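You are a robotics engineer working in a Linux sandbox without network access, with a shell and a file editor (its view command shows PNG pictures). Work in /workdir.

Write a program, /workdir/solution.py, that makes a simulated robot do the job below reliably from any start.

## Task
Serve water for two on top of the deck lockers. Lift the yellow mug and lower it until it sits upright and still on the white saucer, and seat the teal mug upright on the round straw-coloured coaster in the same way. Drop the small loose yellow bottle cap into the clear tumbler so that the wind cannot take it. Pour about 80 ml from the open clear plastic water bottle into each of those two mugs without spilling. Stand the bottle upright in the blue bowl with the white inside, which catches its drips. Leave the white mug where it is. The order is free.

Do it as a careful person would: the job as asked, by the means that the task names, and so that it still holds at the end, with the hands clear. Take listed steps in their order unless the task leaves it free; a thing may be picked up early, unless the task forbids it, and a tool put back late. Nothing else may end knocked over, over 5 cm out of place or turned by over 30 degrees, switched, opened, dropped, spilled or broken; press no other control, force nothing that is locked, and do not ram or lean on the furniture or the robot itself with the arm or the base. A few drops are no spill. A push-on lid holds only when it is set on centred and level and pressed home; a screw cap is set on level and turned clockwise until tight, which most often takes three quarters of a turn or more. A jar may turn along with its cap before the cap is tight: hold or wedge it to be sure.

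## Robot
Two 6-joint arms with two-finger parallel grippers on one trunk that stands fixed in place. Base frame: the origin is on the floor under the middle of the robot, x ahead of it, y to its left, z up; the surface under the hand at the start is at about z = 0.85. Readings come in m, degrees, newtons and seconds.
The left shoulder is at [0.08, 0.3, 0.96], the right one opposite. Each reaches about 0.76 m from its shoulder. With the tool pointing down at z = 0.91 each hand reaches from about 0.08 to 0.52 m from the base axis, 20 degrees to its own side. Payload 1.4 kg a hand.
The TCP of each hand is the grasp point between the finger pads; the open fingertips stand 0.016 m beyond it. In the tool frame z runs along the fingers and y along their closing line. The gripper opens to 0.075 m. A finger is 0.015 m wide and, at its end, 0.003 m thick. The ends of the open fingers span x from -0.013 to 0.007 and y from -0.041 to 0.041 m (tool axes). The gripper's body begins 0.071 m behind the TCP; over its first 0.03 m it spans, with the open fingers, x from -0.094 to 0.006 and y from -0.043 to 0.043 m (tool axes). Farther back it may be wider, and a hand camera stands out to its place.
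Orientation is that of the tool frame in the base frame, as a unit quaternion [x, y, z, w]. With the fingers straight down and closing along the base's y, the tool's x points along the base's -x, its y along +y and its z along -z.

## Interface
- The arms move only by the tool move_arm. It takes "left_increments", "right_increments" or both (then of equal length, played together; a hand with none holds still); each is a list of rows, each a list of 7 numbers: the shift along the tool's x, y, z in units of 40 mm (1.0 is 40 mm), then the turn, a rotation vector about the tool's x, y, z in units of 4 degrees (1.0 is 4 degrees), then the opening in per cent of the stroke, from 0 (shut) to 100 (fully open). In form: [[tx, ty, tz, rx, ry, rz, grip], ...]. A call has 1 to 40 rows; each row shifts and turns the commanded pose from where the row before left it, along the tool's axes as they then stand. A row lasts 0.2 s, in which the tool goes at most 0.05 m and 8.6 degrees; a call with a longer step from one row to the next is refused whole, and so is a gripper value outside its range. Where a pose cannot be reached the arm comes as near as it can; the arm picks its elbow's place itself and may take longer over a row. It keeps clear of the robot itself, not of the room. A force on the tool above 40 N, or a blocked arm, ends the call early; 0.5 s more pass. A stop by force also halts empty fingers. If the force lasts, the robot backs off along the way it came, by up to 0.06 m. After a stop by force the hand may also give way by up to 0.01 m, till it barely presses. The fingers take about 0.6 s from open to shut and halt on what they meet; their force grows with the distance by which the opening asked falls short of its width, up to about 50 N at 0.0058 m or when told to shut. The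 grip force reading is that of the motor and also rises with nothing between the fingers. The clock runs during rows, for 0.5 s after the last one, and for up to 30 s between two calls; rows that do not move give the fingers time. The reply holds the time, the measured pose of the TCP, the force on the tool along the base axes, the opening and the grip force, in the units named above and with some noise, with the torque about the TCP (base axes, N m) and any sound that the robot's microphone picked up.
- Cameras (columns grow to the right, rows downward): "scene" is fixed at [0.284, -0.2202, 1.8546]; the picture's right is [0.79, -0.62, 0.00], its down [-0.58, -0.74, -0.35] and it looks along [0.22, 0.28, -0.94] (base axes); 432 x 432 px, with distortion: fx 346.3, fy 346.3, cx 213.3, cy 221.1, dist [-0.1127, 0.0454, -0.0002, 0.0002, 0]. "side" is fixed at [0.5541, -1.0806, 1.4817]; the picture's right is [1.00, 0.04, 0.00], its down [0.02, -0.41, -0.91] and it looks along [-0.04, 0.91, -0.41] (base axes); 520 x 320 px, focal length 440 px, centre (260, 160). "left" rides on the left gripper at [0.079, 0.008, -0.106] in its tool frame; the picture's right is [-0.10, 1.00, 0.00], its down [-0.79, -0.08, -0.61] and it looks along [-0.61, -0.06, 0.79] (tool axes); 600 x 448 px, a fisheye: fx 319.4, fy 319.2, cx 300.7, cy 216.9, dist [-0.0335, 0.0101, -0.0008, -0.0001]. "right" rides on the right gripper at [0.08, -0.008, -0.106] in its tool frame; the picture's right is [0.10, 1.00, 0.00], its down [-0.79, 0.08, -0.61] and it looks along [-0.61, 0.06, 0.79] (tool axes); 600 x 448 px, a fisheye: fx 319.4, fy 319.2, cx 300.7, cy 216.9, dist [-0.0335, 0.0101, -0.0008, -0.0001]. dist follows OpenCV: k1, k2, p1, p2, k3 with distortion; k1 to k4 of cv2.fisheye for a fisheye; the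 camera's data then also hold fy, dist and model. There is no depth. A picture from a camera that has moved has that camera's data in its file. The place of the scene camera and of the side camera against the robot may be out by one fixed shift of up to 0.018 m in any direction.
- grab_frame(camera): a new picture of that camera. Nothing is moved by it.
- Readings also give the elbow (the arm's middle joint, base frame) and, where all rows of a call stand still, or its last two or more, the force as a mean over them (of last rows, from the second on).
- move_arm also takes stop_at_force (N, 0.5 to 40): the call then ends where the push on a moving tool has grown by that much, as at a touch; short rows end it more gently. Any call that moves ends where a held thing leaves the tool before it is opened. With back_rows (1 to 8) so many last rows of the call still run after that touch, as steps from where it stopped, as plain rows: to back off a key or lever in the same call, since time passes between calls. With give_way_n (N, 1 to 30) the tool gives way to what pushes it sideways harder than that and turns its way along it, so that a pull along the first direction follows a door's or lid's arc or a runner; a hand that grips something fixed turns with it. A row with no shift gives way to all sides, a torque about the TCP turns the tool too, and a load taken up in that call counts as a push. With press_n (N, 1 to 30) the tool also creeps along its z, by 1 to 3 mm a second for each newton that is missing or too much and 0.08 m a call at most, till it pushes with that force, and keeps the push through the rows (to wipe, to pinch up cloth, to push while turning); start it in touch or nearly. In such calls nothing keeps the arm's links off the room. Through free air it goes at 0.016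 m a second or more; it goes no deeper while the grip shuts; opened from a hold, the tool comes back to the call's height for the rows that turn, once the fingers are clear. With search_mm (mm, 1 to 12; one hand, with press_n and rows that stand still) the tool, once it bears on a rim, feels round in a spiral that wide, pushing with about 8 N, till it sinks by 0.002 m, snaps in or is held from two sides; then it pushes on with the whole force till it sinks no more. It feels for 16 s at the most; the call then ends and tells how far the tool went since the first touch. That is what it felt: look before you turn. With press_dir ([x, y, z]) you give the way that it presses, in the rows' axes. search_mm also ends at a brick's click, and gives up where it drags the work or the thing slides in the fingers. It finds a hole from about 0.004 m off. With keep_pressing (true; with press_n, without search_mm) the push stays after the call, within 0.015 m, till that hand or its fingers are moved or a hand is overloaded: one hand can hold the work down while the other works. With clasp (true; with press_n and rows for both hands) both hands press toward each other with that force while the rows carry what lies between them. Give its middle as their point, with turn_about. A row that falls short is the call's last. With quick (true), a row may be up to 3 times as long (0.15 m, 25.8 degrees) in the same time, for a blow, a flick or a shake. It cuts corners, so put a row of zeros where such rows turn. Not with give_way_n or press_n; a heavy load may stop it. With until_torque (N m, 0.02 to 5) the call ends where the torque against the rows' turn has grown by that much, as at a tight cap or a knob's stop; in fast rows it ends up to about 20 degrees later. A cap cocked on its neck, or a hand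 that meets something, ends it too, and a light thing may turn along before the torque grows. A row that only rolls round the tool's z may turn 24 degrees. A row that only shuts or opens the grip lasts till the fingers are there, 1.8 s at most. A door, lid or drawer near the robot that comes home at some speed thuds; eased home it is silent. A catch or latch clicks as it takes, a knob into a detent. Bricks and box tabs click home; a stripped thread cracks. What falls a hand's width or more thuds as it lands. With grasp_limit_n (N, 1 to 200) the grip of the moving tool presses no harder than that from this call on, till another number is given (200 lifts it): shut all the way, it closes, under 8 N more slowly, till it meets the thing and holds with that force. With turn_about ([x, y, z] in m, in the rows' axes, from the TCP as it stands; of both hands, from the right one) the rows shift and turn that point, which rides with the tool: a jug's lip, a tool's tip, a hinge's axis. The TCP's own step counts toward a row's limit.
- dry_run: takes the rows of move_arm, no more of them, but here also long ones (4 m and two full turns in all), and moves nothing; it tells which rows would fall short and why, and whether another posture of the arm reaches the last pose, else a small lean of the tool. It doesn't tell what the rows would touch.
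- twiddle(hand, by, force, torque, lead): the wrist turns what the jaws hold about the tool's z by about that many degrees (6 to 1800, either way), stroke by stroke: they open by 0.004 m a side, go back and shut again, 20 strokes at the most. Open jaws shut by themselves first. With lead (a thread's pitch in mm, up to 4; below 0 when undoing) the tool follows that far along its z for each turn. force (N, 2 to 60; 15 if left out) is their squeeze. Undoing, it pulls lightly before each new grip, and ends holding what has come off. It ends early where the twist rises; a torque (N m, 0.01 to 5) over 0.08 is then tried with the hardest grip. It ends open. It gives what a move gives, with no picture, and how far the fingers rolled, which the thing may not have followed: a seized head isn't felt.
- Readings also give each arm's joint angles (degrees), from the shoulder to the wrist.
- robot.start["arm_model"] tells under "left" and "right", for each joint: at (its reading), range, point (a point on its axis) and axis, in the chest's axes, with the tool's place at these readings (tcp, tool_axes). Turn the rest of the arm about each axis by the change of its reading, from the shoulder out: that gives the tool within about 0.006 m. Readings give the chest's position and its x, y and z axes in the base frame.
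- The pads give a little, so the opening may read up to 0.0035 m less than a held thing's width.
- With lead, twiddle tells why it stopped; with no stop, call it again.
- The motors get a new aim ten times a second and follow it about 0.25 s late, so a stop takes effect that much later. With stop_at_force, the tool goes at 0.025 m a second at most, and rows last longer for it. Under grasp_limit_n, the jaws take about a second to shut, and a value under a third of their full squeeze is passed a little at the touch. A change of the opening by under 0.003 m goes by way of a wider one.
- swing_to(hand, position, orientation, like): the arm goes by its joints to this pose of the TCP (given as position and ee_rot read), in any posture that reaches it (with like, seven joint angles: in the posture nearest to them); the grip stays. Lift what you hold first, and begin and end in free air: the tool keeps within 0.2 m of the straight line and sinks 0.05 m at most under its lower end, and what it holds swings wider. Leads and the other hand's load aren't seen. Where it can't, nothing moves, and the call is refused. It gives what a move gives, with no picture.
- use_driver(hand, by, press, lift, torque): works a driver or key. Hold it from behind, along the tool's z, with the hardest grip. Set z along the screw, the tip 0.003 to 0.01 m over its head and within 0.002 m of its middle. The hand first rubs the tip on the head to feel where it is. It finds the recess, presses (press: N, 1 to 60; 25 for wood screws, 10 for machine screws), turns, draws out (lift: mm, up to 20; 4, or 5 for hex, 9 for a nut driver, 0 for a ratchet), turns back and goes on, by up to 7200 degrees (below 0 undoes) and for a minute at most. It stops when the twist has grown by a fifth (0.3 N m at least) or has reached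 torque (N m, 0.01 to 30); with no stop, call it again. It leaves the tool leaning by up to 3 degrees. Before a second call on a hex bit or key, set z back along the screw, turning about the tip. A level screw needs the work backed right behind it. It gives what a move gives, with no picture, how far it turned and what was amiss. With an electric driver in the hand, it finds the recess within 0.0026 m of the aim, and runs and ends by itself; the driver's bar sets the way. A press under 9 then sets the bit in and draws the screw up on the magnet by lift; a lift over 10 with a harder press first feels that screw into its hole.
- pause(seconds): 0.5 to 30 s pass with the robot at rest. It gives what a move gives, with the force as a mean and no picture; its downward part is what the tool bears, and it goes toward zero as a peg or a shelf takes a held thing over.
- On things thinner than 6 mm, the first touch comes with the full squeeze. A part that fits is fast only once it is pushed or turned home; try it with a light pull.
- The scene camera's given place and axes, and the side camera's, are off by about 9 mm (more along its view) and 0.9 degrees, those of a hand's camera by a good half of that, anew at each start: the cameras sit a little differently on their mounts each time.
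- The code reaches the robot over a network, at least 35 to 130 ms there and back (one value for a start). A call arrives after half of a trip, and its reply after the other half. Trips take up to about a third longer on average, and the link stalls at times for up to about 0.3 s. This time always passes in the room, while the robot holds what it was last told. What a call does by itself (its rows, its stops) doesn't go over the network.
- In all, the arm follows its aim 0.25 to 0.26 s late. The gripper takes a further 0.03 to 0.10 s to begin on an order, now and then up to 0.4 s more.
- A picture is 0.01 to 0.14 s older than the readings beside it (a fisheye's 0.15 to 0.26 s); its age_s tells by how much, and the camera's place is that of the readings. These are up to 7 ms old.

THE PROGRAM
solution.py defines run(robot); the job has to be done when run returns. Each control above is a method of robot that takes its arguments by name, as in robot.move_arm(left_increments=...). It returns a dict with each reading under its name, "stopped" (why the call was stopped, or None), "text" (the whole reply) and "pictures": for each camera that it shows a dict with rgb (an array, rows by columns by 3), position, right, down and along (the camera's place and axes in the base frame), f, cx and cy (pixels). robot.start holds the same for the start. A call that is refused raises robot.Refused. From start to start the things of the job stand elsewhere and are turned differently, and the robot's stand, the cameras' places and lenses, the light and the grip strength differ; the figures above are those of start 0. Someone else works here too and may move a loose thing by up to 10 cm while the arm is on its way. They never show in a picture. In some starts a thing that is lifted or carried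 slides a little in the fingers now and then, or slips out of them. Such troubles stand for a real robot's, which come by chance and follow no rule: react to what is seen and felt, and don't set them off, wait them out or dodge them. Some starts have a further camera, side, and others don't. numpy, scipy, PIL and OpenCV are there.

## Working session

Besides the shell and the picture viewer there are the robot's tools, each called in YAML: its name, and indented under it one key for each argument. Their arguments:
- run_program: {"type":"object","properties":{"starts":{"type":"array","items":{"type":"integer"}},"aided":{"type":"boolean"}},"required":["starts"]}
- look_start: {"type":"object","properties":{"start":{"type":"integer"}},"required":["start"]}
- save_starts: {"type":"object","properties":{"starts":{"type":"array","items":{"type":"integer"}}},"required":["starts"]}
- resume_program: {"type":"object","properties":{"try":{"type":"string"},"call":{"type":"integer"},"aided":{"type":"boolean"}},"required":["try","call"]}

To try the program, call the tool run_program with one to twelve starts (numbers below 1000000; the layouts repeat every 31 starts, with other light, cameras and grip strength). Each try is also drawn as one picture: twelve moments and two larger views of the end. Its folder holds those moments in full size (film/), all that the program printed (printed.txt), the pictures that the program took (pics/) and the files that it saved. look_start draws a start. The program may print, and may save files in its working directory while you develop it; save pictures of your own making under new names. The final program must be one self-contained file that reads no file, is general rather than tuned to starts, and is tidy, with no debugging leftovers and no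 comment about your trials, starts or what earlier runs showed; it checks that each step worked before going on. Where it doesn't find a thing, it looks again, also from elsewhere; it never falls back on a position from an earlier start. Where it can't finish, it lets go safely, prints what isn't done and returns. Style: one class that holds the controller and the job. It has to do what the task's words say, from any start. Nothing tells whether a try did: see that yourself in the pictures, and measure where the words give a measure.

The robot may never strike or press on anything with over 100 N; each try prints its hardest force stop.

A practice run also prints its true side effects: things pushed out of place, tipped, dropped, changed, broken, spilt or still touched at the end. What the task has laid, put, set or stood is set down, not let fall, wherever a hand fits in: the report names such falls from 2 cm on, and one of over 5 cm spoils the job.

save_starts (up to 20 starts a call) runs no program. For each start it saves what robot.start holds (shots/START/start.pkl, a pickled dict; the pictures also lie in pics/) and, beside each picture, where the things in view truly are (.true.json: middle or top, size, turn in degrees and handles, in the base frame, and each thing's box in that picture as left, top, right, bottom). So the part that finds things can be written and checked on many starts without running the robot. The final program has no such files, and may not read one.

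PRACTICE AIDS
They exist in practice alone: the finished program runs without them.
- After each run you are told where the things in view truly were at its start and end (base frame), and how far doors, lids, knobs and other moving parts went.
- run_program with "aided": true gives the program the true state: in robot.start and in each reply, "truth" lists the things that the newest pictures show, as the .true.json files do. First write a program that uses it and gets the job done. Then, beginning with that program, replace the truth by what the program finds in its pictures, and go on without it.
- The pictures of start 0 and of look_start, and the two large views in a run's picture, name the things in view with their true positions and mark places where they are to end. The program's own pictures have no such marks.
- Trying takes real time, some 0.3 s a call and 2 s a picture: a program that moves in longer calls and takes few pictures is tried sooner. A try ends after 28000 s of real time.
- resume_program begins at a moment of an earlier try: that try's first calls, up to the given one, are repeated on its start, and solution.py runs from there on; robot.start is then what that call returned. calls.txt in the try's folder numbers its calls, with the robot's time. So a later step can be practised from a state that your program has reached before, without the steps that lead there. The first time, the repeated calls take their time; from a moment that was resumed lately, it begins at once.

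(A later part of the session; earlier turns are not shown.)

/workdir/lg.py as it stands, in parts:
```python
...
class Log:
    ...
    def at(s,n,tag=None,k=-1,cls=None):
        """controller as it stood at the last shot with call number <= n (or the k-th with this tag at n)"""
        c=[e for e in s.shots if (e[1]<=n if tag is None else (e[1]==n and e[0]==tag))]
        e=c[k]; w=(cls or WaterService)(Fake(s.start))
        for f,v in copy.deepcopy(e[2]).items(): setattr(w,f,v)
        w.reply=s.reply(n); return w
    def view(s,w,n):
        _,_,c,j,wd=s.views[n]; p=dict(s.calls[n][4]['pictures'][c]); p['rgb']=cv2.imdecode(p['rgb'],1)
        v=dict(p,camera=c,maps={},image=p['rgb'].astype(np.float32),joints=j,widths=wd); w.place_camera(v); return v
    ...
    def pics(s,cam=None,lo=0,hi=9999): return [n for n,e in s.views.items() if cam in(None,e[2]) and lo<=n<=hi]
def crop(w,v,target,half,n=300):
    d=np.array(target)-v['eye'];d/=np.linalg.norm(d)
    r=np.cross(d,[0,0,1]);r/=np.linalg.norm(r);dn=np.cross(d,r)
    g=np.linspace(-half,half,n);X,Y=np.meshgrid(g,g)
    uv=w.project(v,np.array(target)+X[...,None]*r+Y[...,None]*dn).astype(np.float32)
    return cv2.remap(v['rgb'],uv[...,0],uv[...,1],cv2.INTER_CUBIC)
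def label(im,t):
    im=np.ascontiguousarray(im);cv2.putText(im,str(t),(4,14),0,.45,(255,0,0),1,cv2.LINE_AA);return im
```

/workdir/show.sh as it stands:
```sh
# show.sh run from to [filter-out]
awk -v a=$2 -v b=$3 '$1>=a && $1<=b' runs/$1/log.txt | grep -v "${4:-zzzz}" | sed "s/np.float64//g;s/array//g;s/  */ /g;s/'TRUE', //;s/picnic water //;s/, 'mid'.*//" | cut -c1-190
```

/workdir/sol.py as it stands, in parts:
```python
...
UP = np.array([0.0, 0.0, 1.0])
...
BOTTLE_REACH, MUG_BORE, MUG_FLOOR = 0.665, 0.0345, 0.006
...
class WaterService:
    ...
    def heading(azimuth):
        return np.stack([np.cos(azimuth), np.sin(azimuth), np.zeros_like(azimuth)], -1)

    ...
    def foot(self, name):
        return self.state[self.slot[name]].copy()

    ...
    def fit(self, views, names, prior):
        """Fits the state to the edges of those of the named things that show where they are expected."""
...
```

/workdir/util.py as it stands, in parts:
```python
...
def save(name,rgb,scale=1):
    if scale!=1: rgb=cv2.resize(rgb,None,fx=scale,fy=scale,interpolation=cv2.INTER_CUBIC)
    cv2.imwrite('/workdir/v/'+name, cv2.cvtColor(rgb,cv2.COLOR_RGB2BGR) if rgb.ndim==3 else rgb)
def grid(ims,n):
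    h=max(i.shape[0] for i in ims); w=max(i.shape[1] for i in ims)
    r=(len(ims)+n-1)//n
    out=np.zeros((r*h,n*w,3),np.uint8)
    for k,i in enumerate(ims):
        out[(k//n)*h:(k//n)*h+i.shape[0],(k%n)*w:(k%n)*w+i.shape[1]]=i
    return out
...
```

run_program:
  starts: [1004,1005,1006,1007,1008,1009,1010,1011,1012,1013,1014,1015]

```text
start 1004: the program ran to its end; ended at 517 s after 314 calls; force stops 0; side effects: none; picture: runs/029_start1004/film.png
truly, at the start (base frame, m): mug middle [0.499, 0.07, 0.894], turned 0.0 degrees; woven coaster middle [0.679, -0.056, 0.852], turned -25.0 degrees; lid middle [0.47, 0.37, 0.856], turned 0.0 degrees; deck tumbler middle [0.471, 0.284, 0.896], turned 130.0 degrees; mug middle [0.629, 0.406, 0.894], turned 161.0 degrees; saucer middle [0.767, 0.18, 0.86], turned -88.0 degrees; picnic water bottle middle [0.46, -0.046, 0.956], turned -9.0 degrees; bowl middle [0.543, -0.236, 0.879], turned -65.0 degrees; mug middle [0.739, -0.32, 0.894], turned 0.0 degrees; deck cloth middle [0.631, -0.571, 0.853]; towel locker door middle [0.419, 0.305, 0.47], turned to 0.0 degrees (shut 0.0, open 95.0); game locker door middle [0.419, -0.145, 0.47], turned to 0.0 degrees (shut 0.0, open 95.0)
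truly, at the end (base frame, m): mug middle [0.696, -0.059, 0.899], turned -22.0 degrees; woven coaster middle [0.68, -0.056, 0.852], turned -25.0 degrees; lid middle [0.475, 0.281, 0.868], turned 57.0 degrees; deck tumbler middle [0.471, 0.284, 0.896], turned 130.0 degrees; mug middle [0.755, 0.188, 0.9], turned 125.0 degrees; saucer middle [0.767, 0.18, 0.86], turned -88.0 degrees; picnic water bottle middle [0.543, -0.233, 0.963], turned -31.0 degrees; bowl middle [0.543, -0.236, 0.879], turned -65.0 degrees
truly, parts that move: towel locker door turns from 0 (shut) to 95 (open) degrees: 0 at the start, 0 to 0 on the way, 0 at the end; game locker door turns from 0 (shut) to 95 (open) degrees: 0 at the start, 0 to 0 on the way, 0 at the end
Water is served.

start 1005: the program ran to its end; ended at 549 s after 317 calls; force stops 0; side effects: none; picture: runs/029_start1005/film.png
truly, at the start (base frame, m): mug middle [0.456, -0.051, 0.894], turned -101.0 degrees; woven coaster middle [0.667, -0.129, 0.852], turned -35.0 degrees; lid middle [0.421, 0.27, 0.856], turned 0.0 degrees; deck tumbler middle [0.428, 0.105, 0.896], turned 103.0 degrees; mug middle [0.556, 0.262, 0.894], turned -148.0 degrees; saucer middle [0.659, 0.066, 0.86], turned 158.0 degrees; picnic water bottle middle [0.476, -0.174, 0.956], turned 77.0 degrees; bowl middle [0.507, -0.316, 0.879], turned -110.0 degrees; mug middle [0.69, -0.42, 0.894], turned 0.0 degrees; picnic mat middle [0.579, 0.579, 0.852]; beaker middle [0.543, -0.295, 0.513], turned -89.0 degrees; deck cloth middle [0.581, -0.671, 0.853]; game locker door middle [0.369, -0.245, 0.47], turned to 0.0 degrees (shut 0.0, open 95.0); towel locker door middle [0.369, 0.205, 0.47], turned to 0.0 degrees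 (shut 0.0, open 95.0)
truly, at the end (base frame, m): mug middle [0.659, -0.143, 0.899], turned -133.0 degrees; woven coaster middle [0.669, -0.129, 0.852], turned -35.0 degrees; lid middle [0.431, 0.102, 0.868], turned -26.0 degrees; deck tumbler middle [0.428, 0.105, 0.896], turned 103.0 degrees; mug middle [0.642, 0.055, 0.9], turned -141.0 degrees; saucer middle [0.658, 0.066, 0.86], turned 157.0 degrees; picnic water bottle middle [0.51, -0.316, 0.963], turned 61.0 degrees; bowl middle [0.507, -0.316, 0.879], turned -110.0 degrees; picnic mat middle [0.579, 0.579, 0.852]; deck cloth middle [0.581, -0.671, 0.853]
truly, parts that move: game locker door turns from 0 (shut) to 95 (open) degrees: 0 at the start, 0 to 0 on the way, 0 at the end; towel locker door turns from 0 (shut) to 95 (open) degrees: 0 at the start, 0 to 0 on the way, 0 at the end
Water is served.

start 1006: the program ran to its end; ended at 531 s after 301 calls; force stops 0; side effects: none; picture: runs/029_start1006/film.png
truly, at the start (base frame, m): mug middle [0.497, 0.02, 0.894], turned 0.0 degrees; woven coaster middle [0.698, -0.04, 0.852], turned 140.0 degrees; lid middle [0.468, 0.32, 0.856], turned 0.0 degrees; deck tumbler middle [0.532, 0.121, 0.896], turned -80.0 degrees; mug middle [0.747, 0.331, 0.894], turned -2.0 degrees; saucer middle [0.712, 0.196, 0.86], turned 91.0 degrees; picnic water bottle middle [0.552, -0.09, 0.956], turned -160.0 degrees; bowl middle [0.538, -0.256, 0.879], turned -58.0 degrees; mug middle [0.737, -0.37, 0.894], turned 0.0 degrees; deck cloth middle [0.631, -0.621, 0.853]; picnic mat middle [0.629, 0.629, 0.852]; towel locker door middle [0.419, 0.255, 0.47], turned to 0.0 degrees (shut 0.0, open 95.0); game locker door middle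 [0.419, -0.195, 0.47], turned to 0.0 degrees (shut 0.0, open 95.0)
truly, at the end (base frame, m): mug middle [0.721, -0.037, 0.899], turned 2.0 degrees; woven coaster middle [0.7, -0.038, 0.852], turned 140.0 degrees; lid middle [0.535, 0.119, 0.868], turned -27.0 degrees; deck tumbler middle [0.532, 0.121, 0.896], turned -80.0 degrees; mug middle [0.734, 0.188, 0.9], turned -25.0 degrees; saucer middle [0.712, 0.196, 0.86], turned 91.0 degrees; picnic water bottle middle [0.539, -0.254, 0.963], turned -178.0 degrees; bowl middle [0.538, -0.256, 0.879], turned -58.0 degrees
truly, parts that move: towel locker door turns from 0 (shut) to 95 (open) degrees: 0 at the start, 0 to 0 on the way, 0 at the end; game locker door turns from 0 (shut) to 95 (open) degrees: 0 at the start, 0 to 0 on the way, 0 at the end
Water is served.

start 1007: the program ran to its end; ended at 494 s after 299 calls; force stops 0; side effects: none; picture: runs/029_start1007/film.png
truly, at the start (base frame, m): mug middle [0.437, 0.149, 0.894], turned 84.0 degrees; woven coaster middle [0.676, 0.023, 0.852], turned 17.0 degrees; lid middle [0.45, 0.411, 0.856], turned 0.0 degrees; deck tumbler middle [0.434, 0.332, 0.896], turned -163.0 degrees; mug middle [0.589, 0.401, 0.894], turned 0.0 degrees; saucer middle [0.584, 0.26, 0.86], turned -90.0 degrees; picnic water bottle middle [0.511, -0.043, 0.956], turned -14.0 degrees; bowl middle [0.473, -0.228, 0.879], turned 63.0 degrees; deck cloth middle [0.581, -0.571, 0.853]; mug middle [0.719, -0.279, 0.894], turned 0.0 degrees; towel locker door middle [0.369, 0.305, 0.47], turned to 0.0 degrees (shut 0.0, open 95.0); game locker door middle [0.369, -0.145, 0.47], turned to 0.0 degrees (shut 0.0, open 95.0)
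truly, at the end (base frame, m): mug middle [0.676, 0.044, 0.899], turned 81.0 degrees; woven coaster middle [0.676, 0.023, 0.852], turned 17.0 degrees; lid middle [0.437, 0.333, 0.868], turned 59.0 degrees; deck tumbler middle [0.434, 0.332, 0.896], turned -162.0 degrees; mug middle [0.6, 0.247, 0.9], turned -44.0 degrees; saucer middle [0.584, 0.26, 0.86], turned -90.0 degrees; picnic water bottle middle [0.475, -0.226, 0.963], turned -34.0 degrees; bowl middle [0.473, -0.228, 0.879], turned 63.0 degrees; deck cloth middle [0.581, -0.571, 0.853]
truly, parts that move: towel locker door turns from 0 (shut) to 95 (open) degrees: 0 at the start, 0 to 0 on the way, 0 at the end; game locker door turns from 0 (shut) to 95 (open) degrees: 0 at the start, 0 to 0 on the way, 0 at the end
Water is served.

start 1008: the program ran to its end; ended at 631 s after 378 calls; force stops 0; side effects: none; picture: runs/029_start1008/film.png
truly, at the start (base frame, m): mug middle [0.505, -0.017, 0.894], turned -89.0 degrees; woven coaster middle [0.635, -0.08, 0.852], turned 22.0 degrees; lid middle [0.459, 0.32, 0.856], turned 0.0 degrees; deck tumbler middle [0.459, 0.18, 0.896], turned 0.0 degrees; mug middle [0.665, 0.323, 0.894], turned 154.0 degrees; saucer middle [0.597, 0.165, 0.86], turned -174.0 degrees; picnic water bottle middle [0.529, -0.12, 0.956], turned 0.0 degrees; bowl middle [0.507, -0.252, 0.879], turned 18.0 degrees; picnic mat middle [0.629, 0.629, 0.852]; mug middle [0.728, -0.37, 0.894], turned 0.0 degrees; towel locker door middle [0.419, 0.255, 0.47], turned to 0.0 degrees (shut 0.0, open 95.0); game locker door middle [0.419, -0.195, 0.47], turned to 0.0 degrees (shut 0.0, open 95.0)
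truly, at the end (base frame, m): mug middle [0.64, -0.098, 0.899], turned -107.0 degrees; woven coaster middle [0.642, -0.078, 0.852], turned 22.0 degrees; lid middle [0.462, 0.177, 0.868], turned -23.0 degrees; deck tumbler middle [0.459, 0.18, 0.896], turned 0.0 degrees; mug middle [0.586, 0.178, 0.9], turned 134.0 degrees; saucer middle [0.597, 0.165, 0.86], turned -174.0 degrees; picnic water bottle middle [0.51, -0.252, 0.963], turned -9.0 degrees; bowl middle [0.507, -0.252, 0.879], turned 18.0 degrees
truly, parts that move: towel locker door turns from 0 (shut) to 95 (open) degrees: 0 at the start, 0 to 0 on the way, 0 at the end; game locker door turns from 0 (shut) to 95 (open) degrees: 0 at the start, 0 to 0 on the way, 0 at the end
136 s: the teal mug is not in its place
Water is served.

start 1009: the program ran to its end; ended at 543 s after 328 calls; force stops 0; side effects: none; picture: runs/029_start1009/film.png
truly, at the start (base frame, m): mug middle [0.5, -0.017, 0.894], turned -171.0 degrees; woven coaster middle [0.703, -0.036, 0.852], turned -119.0 degrees; lid middle [0.466, 0.32, 0.856], turned 0.0 degrees; deck tumbler middle [0.479, 0.238, 0.896], turned 16.0 degrees; mug middle [0.562, 0.36, 0.894], turned -8.0 degrees; saucer middle [0.74, 0.182, 0.86], turned -139.0 degrees; picnic water bottle middle [0.57, -0.125, 0.956], turned 91.0 degrees; bowl middle [0.514, -0.246, 0.879], turned -1.0 degrees; mug middle [0.735, -0.37, 0.894], turned 0.0 degrees; deck cloth middle [0.631, -0.621, 0.853]; game locker door middle [0.419, -0.195, 0.47], turned to 0.0 degrees (shut 0.0, open 95.0); towel locker door middle [0.419, 0.255, 0.47], turned to 0.0 degrees (shut 0.0, open 95.0)
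truly, at the end (base frame, m): mug middle [0.689, -0.032, 0.899], turned 178.0 degrees; woven coaster middle [0.705, -0.035, 0.852], turned -120.0 degrees; lid middle [0.487, 0.182, 0.868], turned 15.0 degrees; deck tumbler middle [0.486, 0.187, 0.896], turned 13.0 degrees; mug middle [0.761, 0.174, 0.9], turned -26.0 degrees; saucer middle [0.74, 0.182, 0.86], turned -139.0 degrees; picnic water bottle middle [0.513, -0.245, 0.963], turned 81.0 degrees; bowl middle [0.514, -0.246, 0.879], turned -1.0 degrees
truly, parts that move: game locker door turns from 0 (shut) to 95 (open) degrees: 0 at the start, 0 to 0 on the way, 0 at the end; towel locker door turns from 0 (shut) to 95 (open) degrees: 0 at the start, 0 to 0 on the way, 0 at the end
Water is served.

start 1010: the program ran to its end; ended at 562 s after 321 calls; force stops 0; side effects: none; picture: runs/029_start1010/film.png
truly, at the start (base frame, m): mug middle [0.481, -0.064, 0.894], turned 54.0 degrees; woven coaster middle [0.652, -0.046, 0.852], turned 100.0 degrees; lid middle [0.45, 0.294, 0.856], turned 0.0 degrees; deck tumbler middle [0.45, 0.103, 0.896], turned -14.0 degrees; mug middle [0.627, 0.287, 0.894], turned 144.0 degrees; saucer middle [0.643, 0.116, 0.86], turned 94.0 degrees; picnic water bottle middle [0.664, -0.157, 0.956], turned 103.0 degrees; bowl middle [0.563, -0.344, 0.879], turned -76.0 degrees; mug middle [0.719, -0.396, 0.894], turned 0.0 degrees; picnic mat middle [0.579, 0.579, 0.852]; beaker middle [0.442, -0.294, 0.513], turned -90.0 degrees; beaker middle [0.442, -0.401, 0.513], turned -80.0 degrees; deck cloth middle [0.581, -0.671, 0.853]; game locker door middle [0.369, -0.245, 0.47], turned to 0.0 degrees (shut 0.0, open 95.0); towel locker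 door middle [0.369, 0.205, 0.47], turned to 0.0 degrees (shut 0.0, open 95.0)
truly, at the end (base frame, m): mug middle [0.666, -0.03, 0.899], turned 53.0 degrees; woven coaster middle [0.656, -0.045, 0.852], turned 100.0 degrees; lid middle [0.454, 0.1, 0.868], turned -25.0 degrees; deck tumbler middle [0.45, 0.103, 0.896], turned -14.0 degrees; mug middle [0.632, 0.12, 0.9], turned 164.0 degrees; saucer middle [0.643, 0.116, 0.86], turned 94.0 degrees; picnic water bottle middle [0.563, -0.342, 0.963], turned 74.0 degrees; bowl middle [0.563, -0.344, 0.879], turned -76.0 degrees; picnic mat middle [0.579, 0.579, 0.852]; deck cloth middle [0.581, -0.671, 0.853]
truly, parts that move: game locker door turns from 0 (shut) to 95 (open) degrees: 0 at the start, 0 to 0 on the way, 0 at the end; towel locker door turns from 0 (shut) to 95 (open) degrees: 0 at the start, 0 to 0 on the way, 0 at the end
Water is served.

start 1011: the program ran to its end; ended at 568 s after 339 calls; force stops 0; side effects: none; picture: runs/029_start1011/film.png
truly, at the start (base frame, m): mug middle [0.496, -0.061, 0.894], turned 155.0 degrees; woven coaster middle [0.694, -0.061, 0.852], turned 111.0 degrees; lid middle [0.479, 0.27, 0.856], turned 0.0 degrees; deck tumbler middle [0.481, 0.068, 0.896], turned 175.0 degrees; mug middle [0.62, 0.26, 0.894], turned -129.0 degrees; saucer middle [0.68, 0.1, 0.86], turned 92.0 degrees; picnic water bottle middle [0.571, -0.225, 0.956], turned 138.0 degrees; bowl middle [0.534, -0.374, 0.879], turned -116.0 degrees; mug middle [0.748, -0.42, 0.894], turned 0.0 degrees; picnic mat middle [0.629, 0.579, 0.852]; game locker door middle [0.419, -0.245, 0.47], turned to 0.0 degrees (shut 0.0, open 95.0); towel locker door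 middle [0.419, 0.205, 0.47], turned to 0.0 degrees (shut 0.0, open 95.0); deck cloth middle [0.631, -0.671, 0.853]
truly, at the end (base frame, m): mug middle [0.686, -0.047, 0.899], turned 139.0 degrees; woven coaster middle [0.697, -0.06, 0.852], turned 111.0 degrees; lid middle [0.483, 0.067, 0.868], turned -26.0 degrees; deck tumbler middle [0.481, 0.068, 0.896], turned 175.0 degrees; mug middle [0.66, 0.098, 0.9], turned -166.0 degrees; saucer middle [0.68, 0.1, 0.86], turned 92.0 degrees; picnic water bottle middle [0.533, -0.373, 0.963], turned 118.0 degrees; bowl middle [0.534, -0.374, 0.879], turned -116.0 degrees
truly, parts that move: game locker door turns from 0 (shut) to 95 (open) degrees: 0 at the start, 0 to 0 on the way, 0 at the end; towel locker door turns from 0 (shut) to 95 (open) degrees: 0 at the start, 0 to 0 on the way, 0 at the end
Water is served.

start 1012: the program ran to its end; ended at 542 s after 318 calls; force stops 0; side effects: none; picture: runs/029_start1012/film.png
truly, at the start (base frame, m): mug middle [0.455, -0.142, 0.894], turned 110.0 degrees; woven coaster middle [0.686, -0.081, 0.852], turned -115.0 degrees; lid middle [0.49, 0.27, 0.856], turned 0.0 degrees; deck tumbler middle [0.466, 0.169, 0.896], turned 135.0 degrees; mug middle [0.717, 0.251, 0.894], turned -179.0 degrees; saucer middle [0.67, 0.094, 0.86], turned 5.0 degrees; picnic water bottle middle [0.56, -0.17, 0.956], turned 0.0 degrees; bowl middle [0.724, -0.255, 0.879], turned 97.0 degrees; picnic mat middle [0.579, 0.579, 0.852]; mug middle [0.759, -0.42, 0.894], turned 0.0 degrees; beaker middle [0.543, -0.295, 0.513], turned -89.0 degrees; deck cloth middle [0.581, -0.671, 0.853]; game locker door middle [0.369, -0.245, 0.47], turned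 to 0.0 degrees (shut 0.0, open 95.0); towel locker door middle [0.369, 0.205, 0.47], turned to 0.0 degrees (shut 0.0, open 95.0); steel boule middle [0.546, -0.191, 0.496], turned -90.0 degrees
truly, at the end (base frame, m): mug middle [0.691, -0.064, 0.899], turned 73.0 degrees; woven coaster middle [0.687, -0.081, 0.852], turned -115.0 degrees; lid middle [0.47, 0.166, 0.868], turned -52.0 degrees; deck tumbler middle [0.466, 0.169, 0.896], turned 136.0 degrees; mug middle [0.655, 0.11, 0.9], turned 130.0 degrees; saucer middle [0.67, 0.094, 0.86], turned 5.0 degrees; picnic water bottle middle [0.723, -0.259, 0.963], turned -9.0 degrees; bowl middle [0.724, -0.255, 0.879], turned 97.0 degrees; picnic mat middle [0.579, 0.579, 0.852]; deck cloth middle [0.581, -0.671, 0.853]
truly, parts that move: game locker door turns from 0 (shut) to 95 (open) degrees: 0 at the start, 0 to 0 on the way, 0 at the end; towel locker door turns from 0 (shut) to 95 (open) degrees: 0 at the start, 0 to 0 on the way, 0 at the end
Water is served.

start 1013: the program ran to its end; ended at 793 s after 454 calls; force stops 0; side effects: none; picture: runs/029_start1013/film.png
truly, at the start (base frame, m): mug middle [0.589, 0.073, 0.894], turned 179.0 degrees; woven coaster middle [0.707, -0.053, 0.852], turned 45.0 degrees; lid middle [0.517, 0.37, 0.856], turned 0.0 degrees; deck tumbler middle [0.52, 0.214, 0.896], turned -103.0 degrees; mug middle [0.782, 0.339, 0.894], turned -8.0 degrees; saucer middle [0.667, 0.2, 0.86], turned 0.0 degrees; picnic water bottle middle [0.56, -0.08, 0.956], turned 45.0 degrees; bowl middle [0.588, -0.274, 0.879], turned -59.0 degrees; mug middle [0.786, -0.32, 0.894], turned 0.0 degrees; deck cloth middle [0.681, -0.571, 0.853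]; towel locker door middle [0.469, 0.305, 0.47], turned to 0.0 degrees (shut 0.0, open 95.0); game locker door middle [0.469, -0.145, 0.47], turned to 0.0 degrees (shut 0.0, open 95.0)
truly, at the end (base frame, m): mug middle [0.692, -0.044, 0.899], turned 150.0 degrees; woven coaster middle [0.708, -0.053, 0.852], turned 45.0 degrees; lid middle [0.521, 0.214, 0.868], turned -18.0 degrees; deck tumbler middle [0.52, 0.214, 0.896], turned -103.0 degrees; mug middle [0.683, 0.189, 0.9], turned -29.0 degrees; saucer middle [0.667, 0.2, 0.86], turned 0.0 degrees; picnic water bottle middle [0.591, -0.273, 0.963], turned 18.0 degrees; bowl middle [0.588, -0.274, 0.879], turned -59.0 degrees
truly, parts that move: towel locker door turns from 0 (shut) to 95 (open) degrees: 0 at the start, 0 to 0 on the way, 0 at the end; game locker door turns from 0 (shut) to 95 (open) degrees: 0 at the start, 0 to 0 on the way, 0 at the end
79 s: there is no place to fill the yellow mug
95 s: there is no place to fill the yellow mug
114 s: there is no place to fill the yellow mug
333 s: the right arm stopped: the teal mug has slipped out
Water is served.

start 1014: the program ran to its end; ended at 544 s after 321 calls; force stops 0; side effects: none; picture: runs/029_start1014/film.png
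truly, at the start (base frame, m): mug middle [0.478, -0.069, 0.894], turned -131.0 degrees; woven coaster middle [0.638, -0.037, 0.852], turned -41.0 degrees; lid middle [0.532, 0.32, 0.856], turned 0.0 degrees; deck tumbler middle [0.474, 0.149, 0.896], turned -20.0 degrees; mug middle [0.645, 0.314, 0.894], turned -127.0 degrees; saucer middle [0.659, 0.131, 0.86], turned -87.0 degrees; picnic water bottle middle [0.718, -0.17, 0.956], turned 168.0 degrees; bowl middle [0.567, -0.261, 0.879], turned 1.0 degrees; deck cloth middle [0.631, -0.621, 0.853]; mug middle [0.801, -0.37, 0.894], turned 0.0 degrees; picnic mat middle [0.629, 0.629, 0.852]; towel locker door middle [0.419, 0.255, 0.47], turned to 0.0 degrees (shut 0.0, open 95.0); game locker door middle [0.419, -0.195, 0.47], turned to 0.0 degrees (shut 0.0, open 95.0)
truly, at the end (base frame, m): mug middle [0.627, -0.052, 0.899], turned -132.0 degrees; woven coaster middle [0.638, -0.037, 0.852], turned -41.0 degrees; lid middle [0.477, 0.147, 0.868], turned -25.0 degrees; deck tumbler middle [0.474, 0.149, 0.896], turned -20.0 degrees; mug middle [0.638, 0.132, 0.9], turned 177.0 degrees; saucer middle [0.659, 0.131, 0.86], turned -87.0 degrees; picnic water bottle middle [0.568, -0.258, 0.963], turned 173.0 degrees; bowl middle [0.567, -0.261, 0.879], turned 1.0 degrees
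truly, parts that move: towel locker door turns from 0 (shut) to 95 (open) degrees: 0 at the start, 0 to 0 on the way, 0 at the end; game locker door turns from 0 (shut) to 95 (open) degrees: 0 at the start, 0 to 0 on the way, 0 at the end
Water is served.

start 1015: the program ran to its end; ended at 465 s after 266 calls; force stops 0; side effects: none; picture: runs/029_start1015/film.png
truly, at the start (base frame, m): mug middle [0.441, -0.063, 0.894], turned -88.0 degrees; woven coaster middle [0.688, -0.034, 0.852], turned 8.0 degrees; lid middle [0.43, 0.27, 0.856], turned 0.0 degrees; deck tumbler middle [0.455, 0.176, 0.896], turned 22.0 degrees; mug middle [0.66, 0.277, 0.894], turned -36.0 degrees; saucer middle [0.597, 0.109, 0.86], turned -92.0 degrees; picnic water bottle middle [0.545, -0.161, 0.956], turned -40.0 degrees; bowl middle [0.507, -0.37, 0.879], turned 124.0 degrees; mug middle [0.699, -0.42, 0.894], turned 0.0 degrees; picnic mat middle [0.579, 0.579, 0.852]; beaker middle [0.543, -0.295, 0.513], turned -89.0 degrees; deck cloth middle [0.581, -0.671, 0.853]; game locker door middle [0.369, -0.245, 0.47], turned to 0.0 degrees (shut 0.0, open 95.0); towel locker door middle [0.369, 0.205, 0.47], turned to 0.0 degrees (shut 0.0, open 95.0); steel boule middle [0.546, -0.191, 0.496], turned -90.0 degrees
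truly, at the end (base frame, m): mug middle [0.687, -0.053, 0.899], turned -97.0 degrees; woven coaster middle [0.69, -0.034, 0.852], turned 8.0 degrees; deck tumbler middle [0.455, 0.176, 0.896], turned 22.0 degrees; mug middle [0.612, 0.099, 0.9], turned -33.0 degrees; saucer middle [0.597, 0.109, 0.86], turned -92.0 degrees; picnic water bottle middle [0.508, -0.374, 0.963], turned -67.0 degrees; bowl middle [0.507, -0.37, 0.879], turned 124.0 degrees; picnic mat middle [0.579, 0.579, 0.852]
truly, parts that move: game locker door turns from 0 (shut) to 95 (open) degrees: 0 at the start, 0 to 0 on the way, 0 at the end; towel locker door turns from 0 (shut) to 95 (open) degrees: 0 at the start, 0 to 0 on the way, 0 at the end
Water is served.
```

```bash
cd /workdir && cat fin.py | head -30; for r in runs/029_*; do echo -n "$(basename $r): "; grep "splash\|measure\|aim_lip" $r/log.txt | awk '$3=="splash"{printf "%s:", $5} $3=="measure"{printf "%.0f ", $6} $3=="aim_lip"{printf "| "}'; echo; done; grep -h "locate tumbler" runs/029_start1009/log.txt | cut -c1-120
```

```text
"""final offsets and tilts by the truth"""
from lg import *
for run in sys.argv[1:]:
    try: L=Log(run)
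    except Exception: continue
    T=[]
    for n in L.pics()[::-1]:
        if L.views[n][2]=='scene': T=L.truth(n);break
    w=L.at(max(L.calls));o=run
    def near(name,p): return min([t for t in T if name in t['name'] and 'tilt' in t],key=lambda t:np.hypot(*(np.array(t['centre'])-p)[:2]))
    try:
      for name,tn,sn in (('bottle','bottle','bowl'),('teal mug','mug','coaster'),('yellow mug','mug','saucer')):
        s=near(sn,w.foot(SEATS[name][0]));t=near(tn,np.array(s['centre']));c=np.array(t['centre'])
        if tn=='mug': c=c-0.0195*w.heading(np.radians(t['turned'] if 'turned' in t else t['yaw']))
        o+=' | %s off %2.0f tilt %d z %.0f bel %2.0f'%(name[:3],1000*np.hypot(*(c-s['centre'])[:2]),t['tilt'],1000*(c[2]-TOP),1000*np.hypot(*(w.foot(name)-w.foot(SEATS[name][0]))[:2]))
    except Exception as e: o+=repr(e)+str(T[:1])
    print(o)
029_start1004: | 71.0:0 73.2:0 75.4:0 77.6:0 79.8:36 81.8:70 81.2:75 | 80.2:0 82.4:0 84.6:41 86.1:76 
029_start1005: | 71.0:0 73.2:0 75.4:0 77.6:0 79.8:29 82.0:61 82.3:66 83.2:81 | 82.2:0 84.4:39 86.2:74 85.3:72 85.8:80 
029_start1006: | 71.0:0 73.2:0 75.4:0 77.6:0 79.8:31 82.0:63 82.1:74 82.1:76 | 81.1:0 83.3:33 85.5:67 85.2:69 86.0:83 
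029_start1007: | 71.0:0 73.2:0 75.4:0 77.6:0 79.8:0 82.0:34 84.2:68 83.8:70 84.5:80 | 83.5:35 85.7:78 
029_start1008: | 71.0:0 73.2:0 75.4:0 77.6:0 79.8:0 82.0:32 84.2:72 83.2:72 83.8:73 84.3:80 | 83.3:0 | 83.5:20 85.7:42 87.9:90 
029_start1009: | 71.0:0 73.2:0 75.4:0 77.6:0 79.8:44 81.0:62 81.6:79 | 80.6:0 82.8:17 85.0:50 86.2:80 
029_start1010: | 71.0:0 73.2:0 75.4:0 77.6:0 79.8:28 82.0:67 81.4:67 82.4:78 | 81.4:0 83.6:30 85.8:73 84.7:72 85.3:74 85.7:83 
029_start1011: | 71.0:0 73.2:0 75.4:0 77.6:0 79.8:18 82.0:36 84.2:73 83.3:74 83.7:76 | 82.7:0 84.9:39 86.7:70 86.2:71 86.9:80 
029_start1012: | 71.0:0 73.2:0 75.4:0 77.6:17 79.8:46 81.4:73 80.8:76 | 79.8:0 82.0:0 84.2:17 86.4:66 85.6:66 86.7:74 86.8:79 
029_start1013: | 71.0:0 73.2:0 75.4:0 77.6:0 79.8:26 82.0:56 82.8:80 | 75.9:0 78.1:0 80.3:0 82.5:0 84.7:27 86.9:68 86.3:70 87.0:72 87.6:72 88.2:84 
029_start1014: | 71.0:0 73.2:0 75.4:0 77.6:0 79.8:29 82.0:67 81.5:68 82.4:76 | 81.4:0 83.6:17 85.8:48 87.1:73 86.7:75 
029_start1015: | 71.0:0 73.2:0 75.4:0 77.6:0 79.8:34 82.0:70 81.3:70 82.1:72 82.6:80 | 81.6:0 83.8:35 86.0:77 
 16  28.8  locate tumbler True [0. 0. 0.] [486.1 230.7 850. ]
 21  44.0   locate tumbler True [483.2 231.8 850. ] [489.5 180.9 850. ]
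```

View /workdir/runs/029_start1015/film.png

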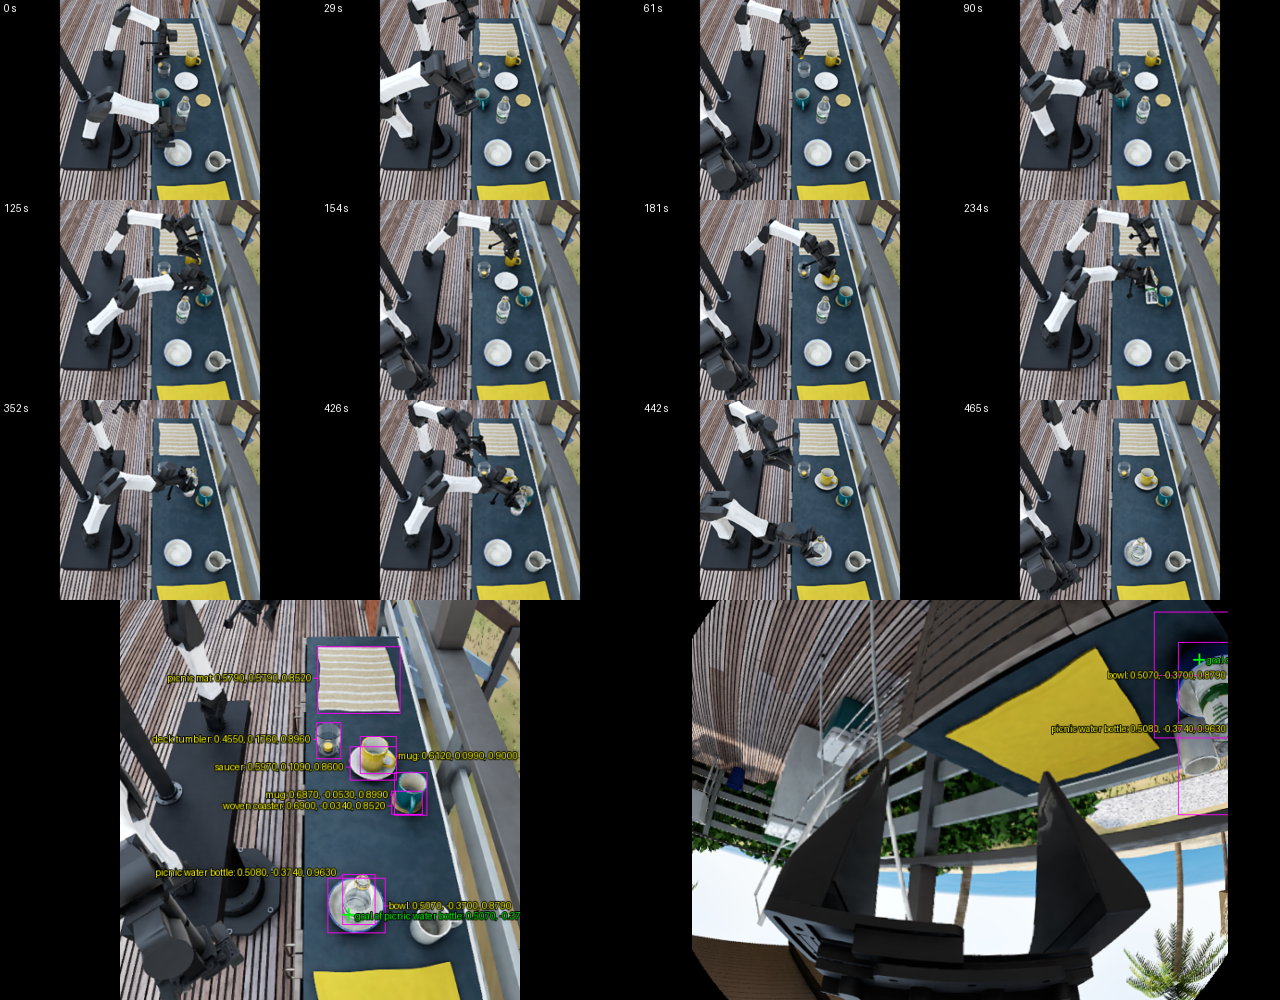

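```bash
cd /workdir && cat > wchk.py <<'E'
from lg import *
import sys,os
ims=[]
for run in sys.argv[1:]:
    L=Log(run); last={}
    lines=[l.split() for l in open(f'runs/{run}/log.txt') if ' measure ' in l]
    for l in lines: last[l[3]+' mug']=(int(l[0]),float(l[5]))
    for name,(n,ml) in last.items():
        w=L.at(n,'measure'); v=L.view(w,L.pics('left',hi=n)[-1]); sl=w.slot[name]
        b=w.state.copy(); w.covariance[sl,sl]+=0.004**2*np.eye(3); w.fit([v],[name],b); f=w.foot(name)
        z=MUG_FLOOR+80e-6/np.pi/MUG_BORE**2; target=f+0.055*UP; half=0.055; N=300
        im=np.ascontiguousarray(crop(w,v,target,half,N))
        d=target-v['eye'];D=np.linalg.norm(d);d/=D;r=np.cross(d,[0,0,1]);r/=np.linalg.norm(r);dn=np.cross(d,r)
        a0=np.arctan2(d[1],d[0])
        for a in a0+np.radians([-60,-30,0,30,60]):
            p=f+MUG_BORE*w.heading(a)+z*UP-v['eye']; p=p*D/(p@d)
            cv2.circle(im,(int(round((p@r/half+1)/2*(N-1))),int(round((p@dn/half+1)/2*(N-1)))),1,(255,0,0),-1)
        ims.append(label(im,f'{run[-4:]} {name[:4]} {ml:.0f}'))
save('a.png',grid(ims,6))
E
OMP_NUM_THREADS=1 python wchk.py $(ls runs | grep ^029)
```

```text
(no output)
```

View /workdir/v/a.png

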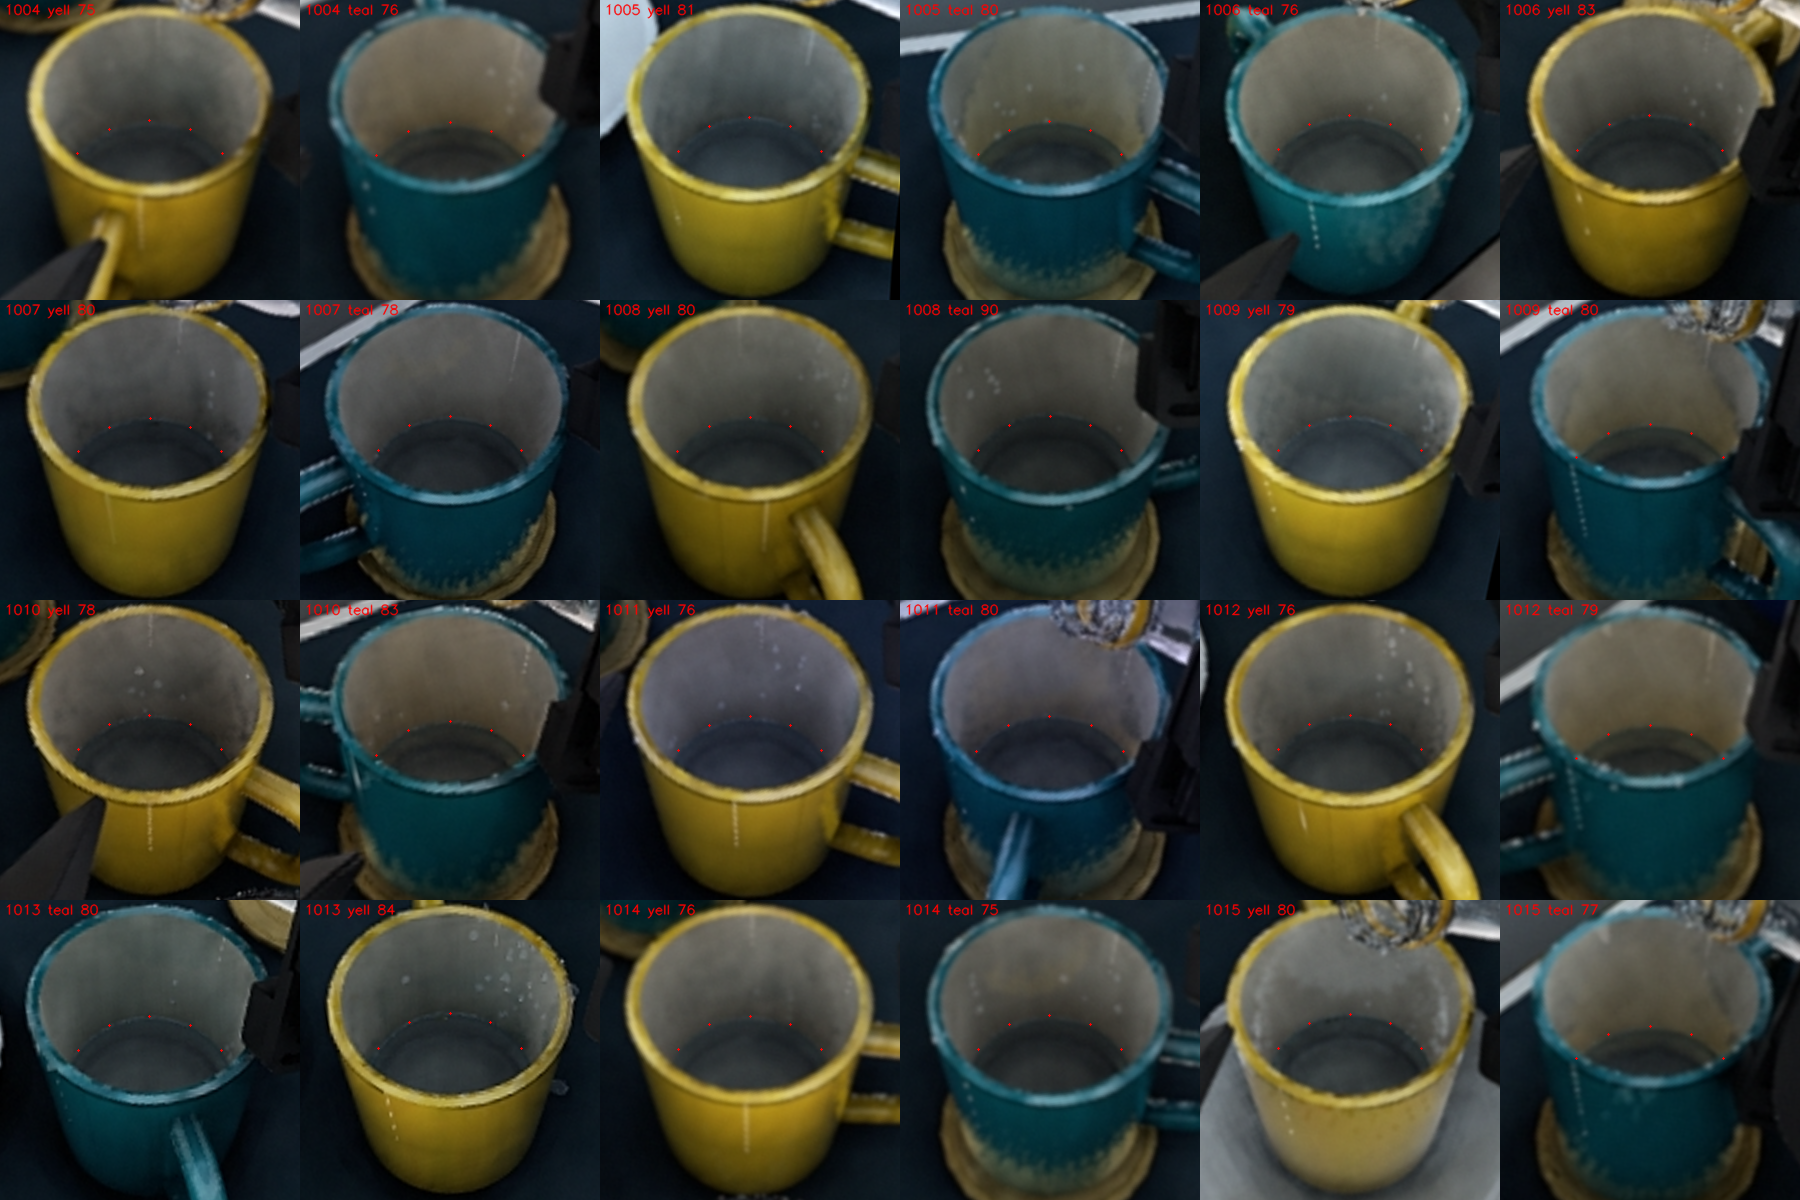

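```bash
cd /workdir && cat > q4.py <<'E'
from lg import *
run='029_start1013'; L=Log(run); ims=[]
lines=[l.split() for l in open(f'runs/{run}/log.txt') if ' measure yellow' in l]
for l in lines[2:]:
    n=int(l[0]); w=L.at(n,'measure'); v=L.view(w,L.pics('left',hi=n)[-1])
    ims.append(label(crop(w,v,w.foot('yellow mug')+0.06*UP,0.11,380),f'{n} {l[5]}'))
save('a.png',grid(ims,4))
E
OMP_NUM_THREADS=1 python q4.py; grep -n "plan_pour" -A1 runs/029_start1013/log.txt | tail -2 | cut -c1-200; grep "lip miss" runs/029_start1013/log.txt | awk '{printf "%s ", $5}'; echo; bash show.sh 029_start1008 45 100 'settle\|lip miss\|plan_\|-> .array\|things\|travel' | cut -c1-170 | head -50
```

```text
611:314 533.7  plan_pour yellow mug [570.1  89.3 850. ] . 0.01
612-314 533.7    -> [array([22.3, 95.1,  2.1]), array([ 584.2,  140. , 1051.7,  -52.3,   27.2, -105.4]), '.']
1.4 2.2 2.1 1.7 1.7 1.6 1.0 1.7 1.5 1.5 1.4 1.2 0.8 4.4 4.5 
 47 77.2 look left bow16 sau99 yel72 tea64 bot65 tum97 cap90
 47 77.2 look scene bow90 sau99 yel74 tea63 coa91 bot50 whi91
 47 77.2 look side bow85 sau99 yel87 tea64 coa93 bot68 whi55 tum43 cap95
 47 77.2 prepare teal mug
 47 77.2 -> ['right', ([25.5, 33.6, 18.1]), (0.4739418520486287), (0.011642879249697535)]
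 47 77.2 seat teal mug .
 47 77.2 pick teal mug [630. -79. 855.] .
 51 87.2 look right bow87 sau99 yel69 tea62 bot75 tum69
 51 87.2 look scene bow89 sau99 yel74 tea62 coa91 bot51 whi91 tum78
 53 90.2 look right sau99 yel79 tea46 bot69 tum72
 57 94.8 look right yel78 tea77 bot79
 61 99.9 grip right 0.0 7
 62 102.3 -> width 0.0088 57.8 err [2. 0.9 2.5] None
 62 102.3 lift right 2.5
 65 106.0 look right yel77 bot74 tea76
 65 106.0 load teal mug foot [496.6 2.4 9. ] tilt [-3.6 -2.1] inhand [ 68.1 -33. 44.8] [-44.2 -0.9 -36.4] W 2.5 w 8.5 run -1 None
 67 109.0 place right .
 70 112.0 look right sau99 yel65 tea85
 70 112.0 look scene bow89 sau99 yel73 coa88 bot49 whi91 tum75 tea71
 70 112.0 load teal mug foot [599.6 4.5 27.4] tilt [-3.4 -1.3] inhand [ 67.4 -33.2 47.9] [-43.6 -1. -37.2] W 2.5 w 7.3 run -0 None
 72 115.1 look right sau99 yel64 tea88
 72 115.1 load teal mug foot [630.9 -77.9 35.9] tilt [-0.9 0.1] inhand [ 63.1 -33.8 46.3] [-43. -0.6 -37.8] W 2.5 w 7.3 run -5 None
 74 117.1 look right tea76
 74 117.1 load teal mug foot [630.3 -81. 37.1] tilt [-3.5 -0.2] inhand [ 63.8 -33.6 47. ] [-42.8 -0.7 -38. ] W 2.5 w 7.3 run -4 None
 76 119.3 look right sau99 yel70 tea92
 76 119.3 load teal mug foot [626.6 -75.8 28.7] tilt [ 0.5 -0.5] inhand [ 63.7 -33.8 47.2] [-42.8 -0.6 -38.1] W 2.5 w 7.3 run -4 None
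 80 123.8 look right sau99 yel74 tea90
 80 123.8 load teal mug foot [631.5 -78.4 21.9] tilt [-0.8 0.5] inhand [ 59.5 -34.4 44.6] [-42.1 -0. -38.8] W 2.5 w 7.2 run -9 None
 84 128.8 lower right [635.5 -44.1 927. 5.1 42.7 -0. ]
 85 131.8 -> width 0.0064 57.9 err [4.3 1.4 8.2] [637.5 -77. 10.6]
 85 131.8 step_back right
 85 131.8 grip right 0.04 5
 86 133.4 -> width 0.0394 0.1 err [-0.3 1.4 0.8] None
 89 135.6 look right sau99 yel70 tea63
 89 135.6 look scene bow89 sau99 yel72 bot48 whi91 tum78 tea42
 89 135.6 !! RuntimeError('the teal mug is not in its place')
 89 135.6 !! RuntimeError('the teal mug is not in its place')
 89 135.6 recover
 90 141.8 survey
 96 149.4 look left bow83 sau99 yel74 coa56 bot70 tum97 tea48
 96 149.4 look right bow96 sau99 yel51 bot76 whi81 tum71
 96 149.4 prepare teal mug
 96 149.4 prepare yellow mug
 96 149.4 -> None
 96 149.4 -> None
 96 149.4 -> ['left', ([-11.7, 41.5, -15.9]), (0.7863363288894083), (0.017975073930529994)]
 96 149.4 pick yellow mug [554.8 23.9 850. ] .
100 156.8 look left sau99 yel86 coa77 tea51
100 156.8 look scene bow90 sau99 yel73 coa32 bot51 whi92 tum78 tea56
```

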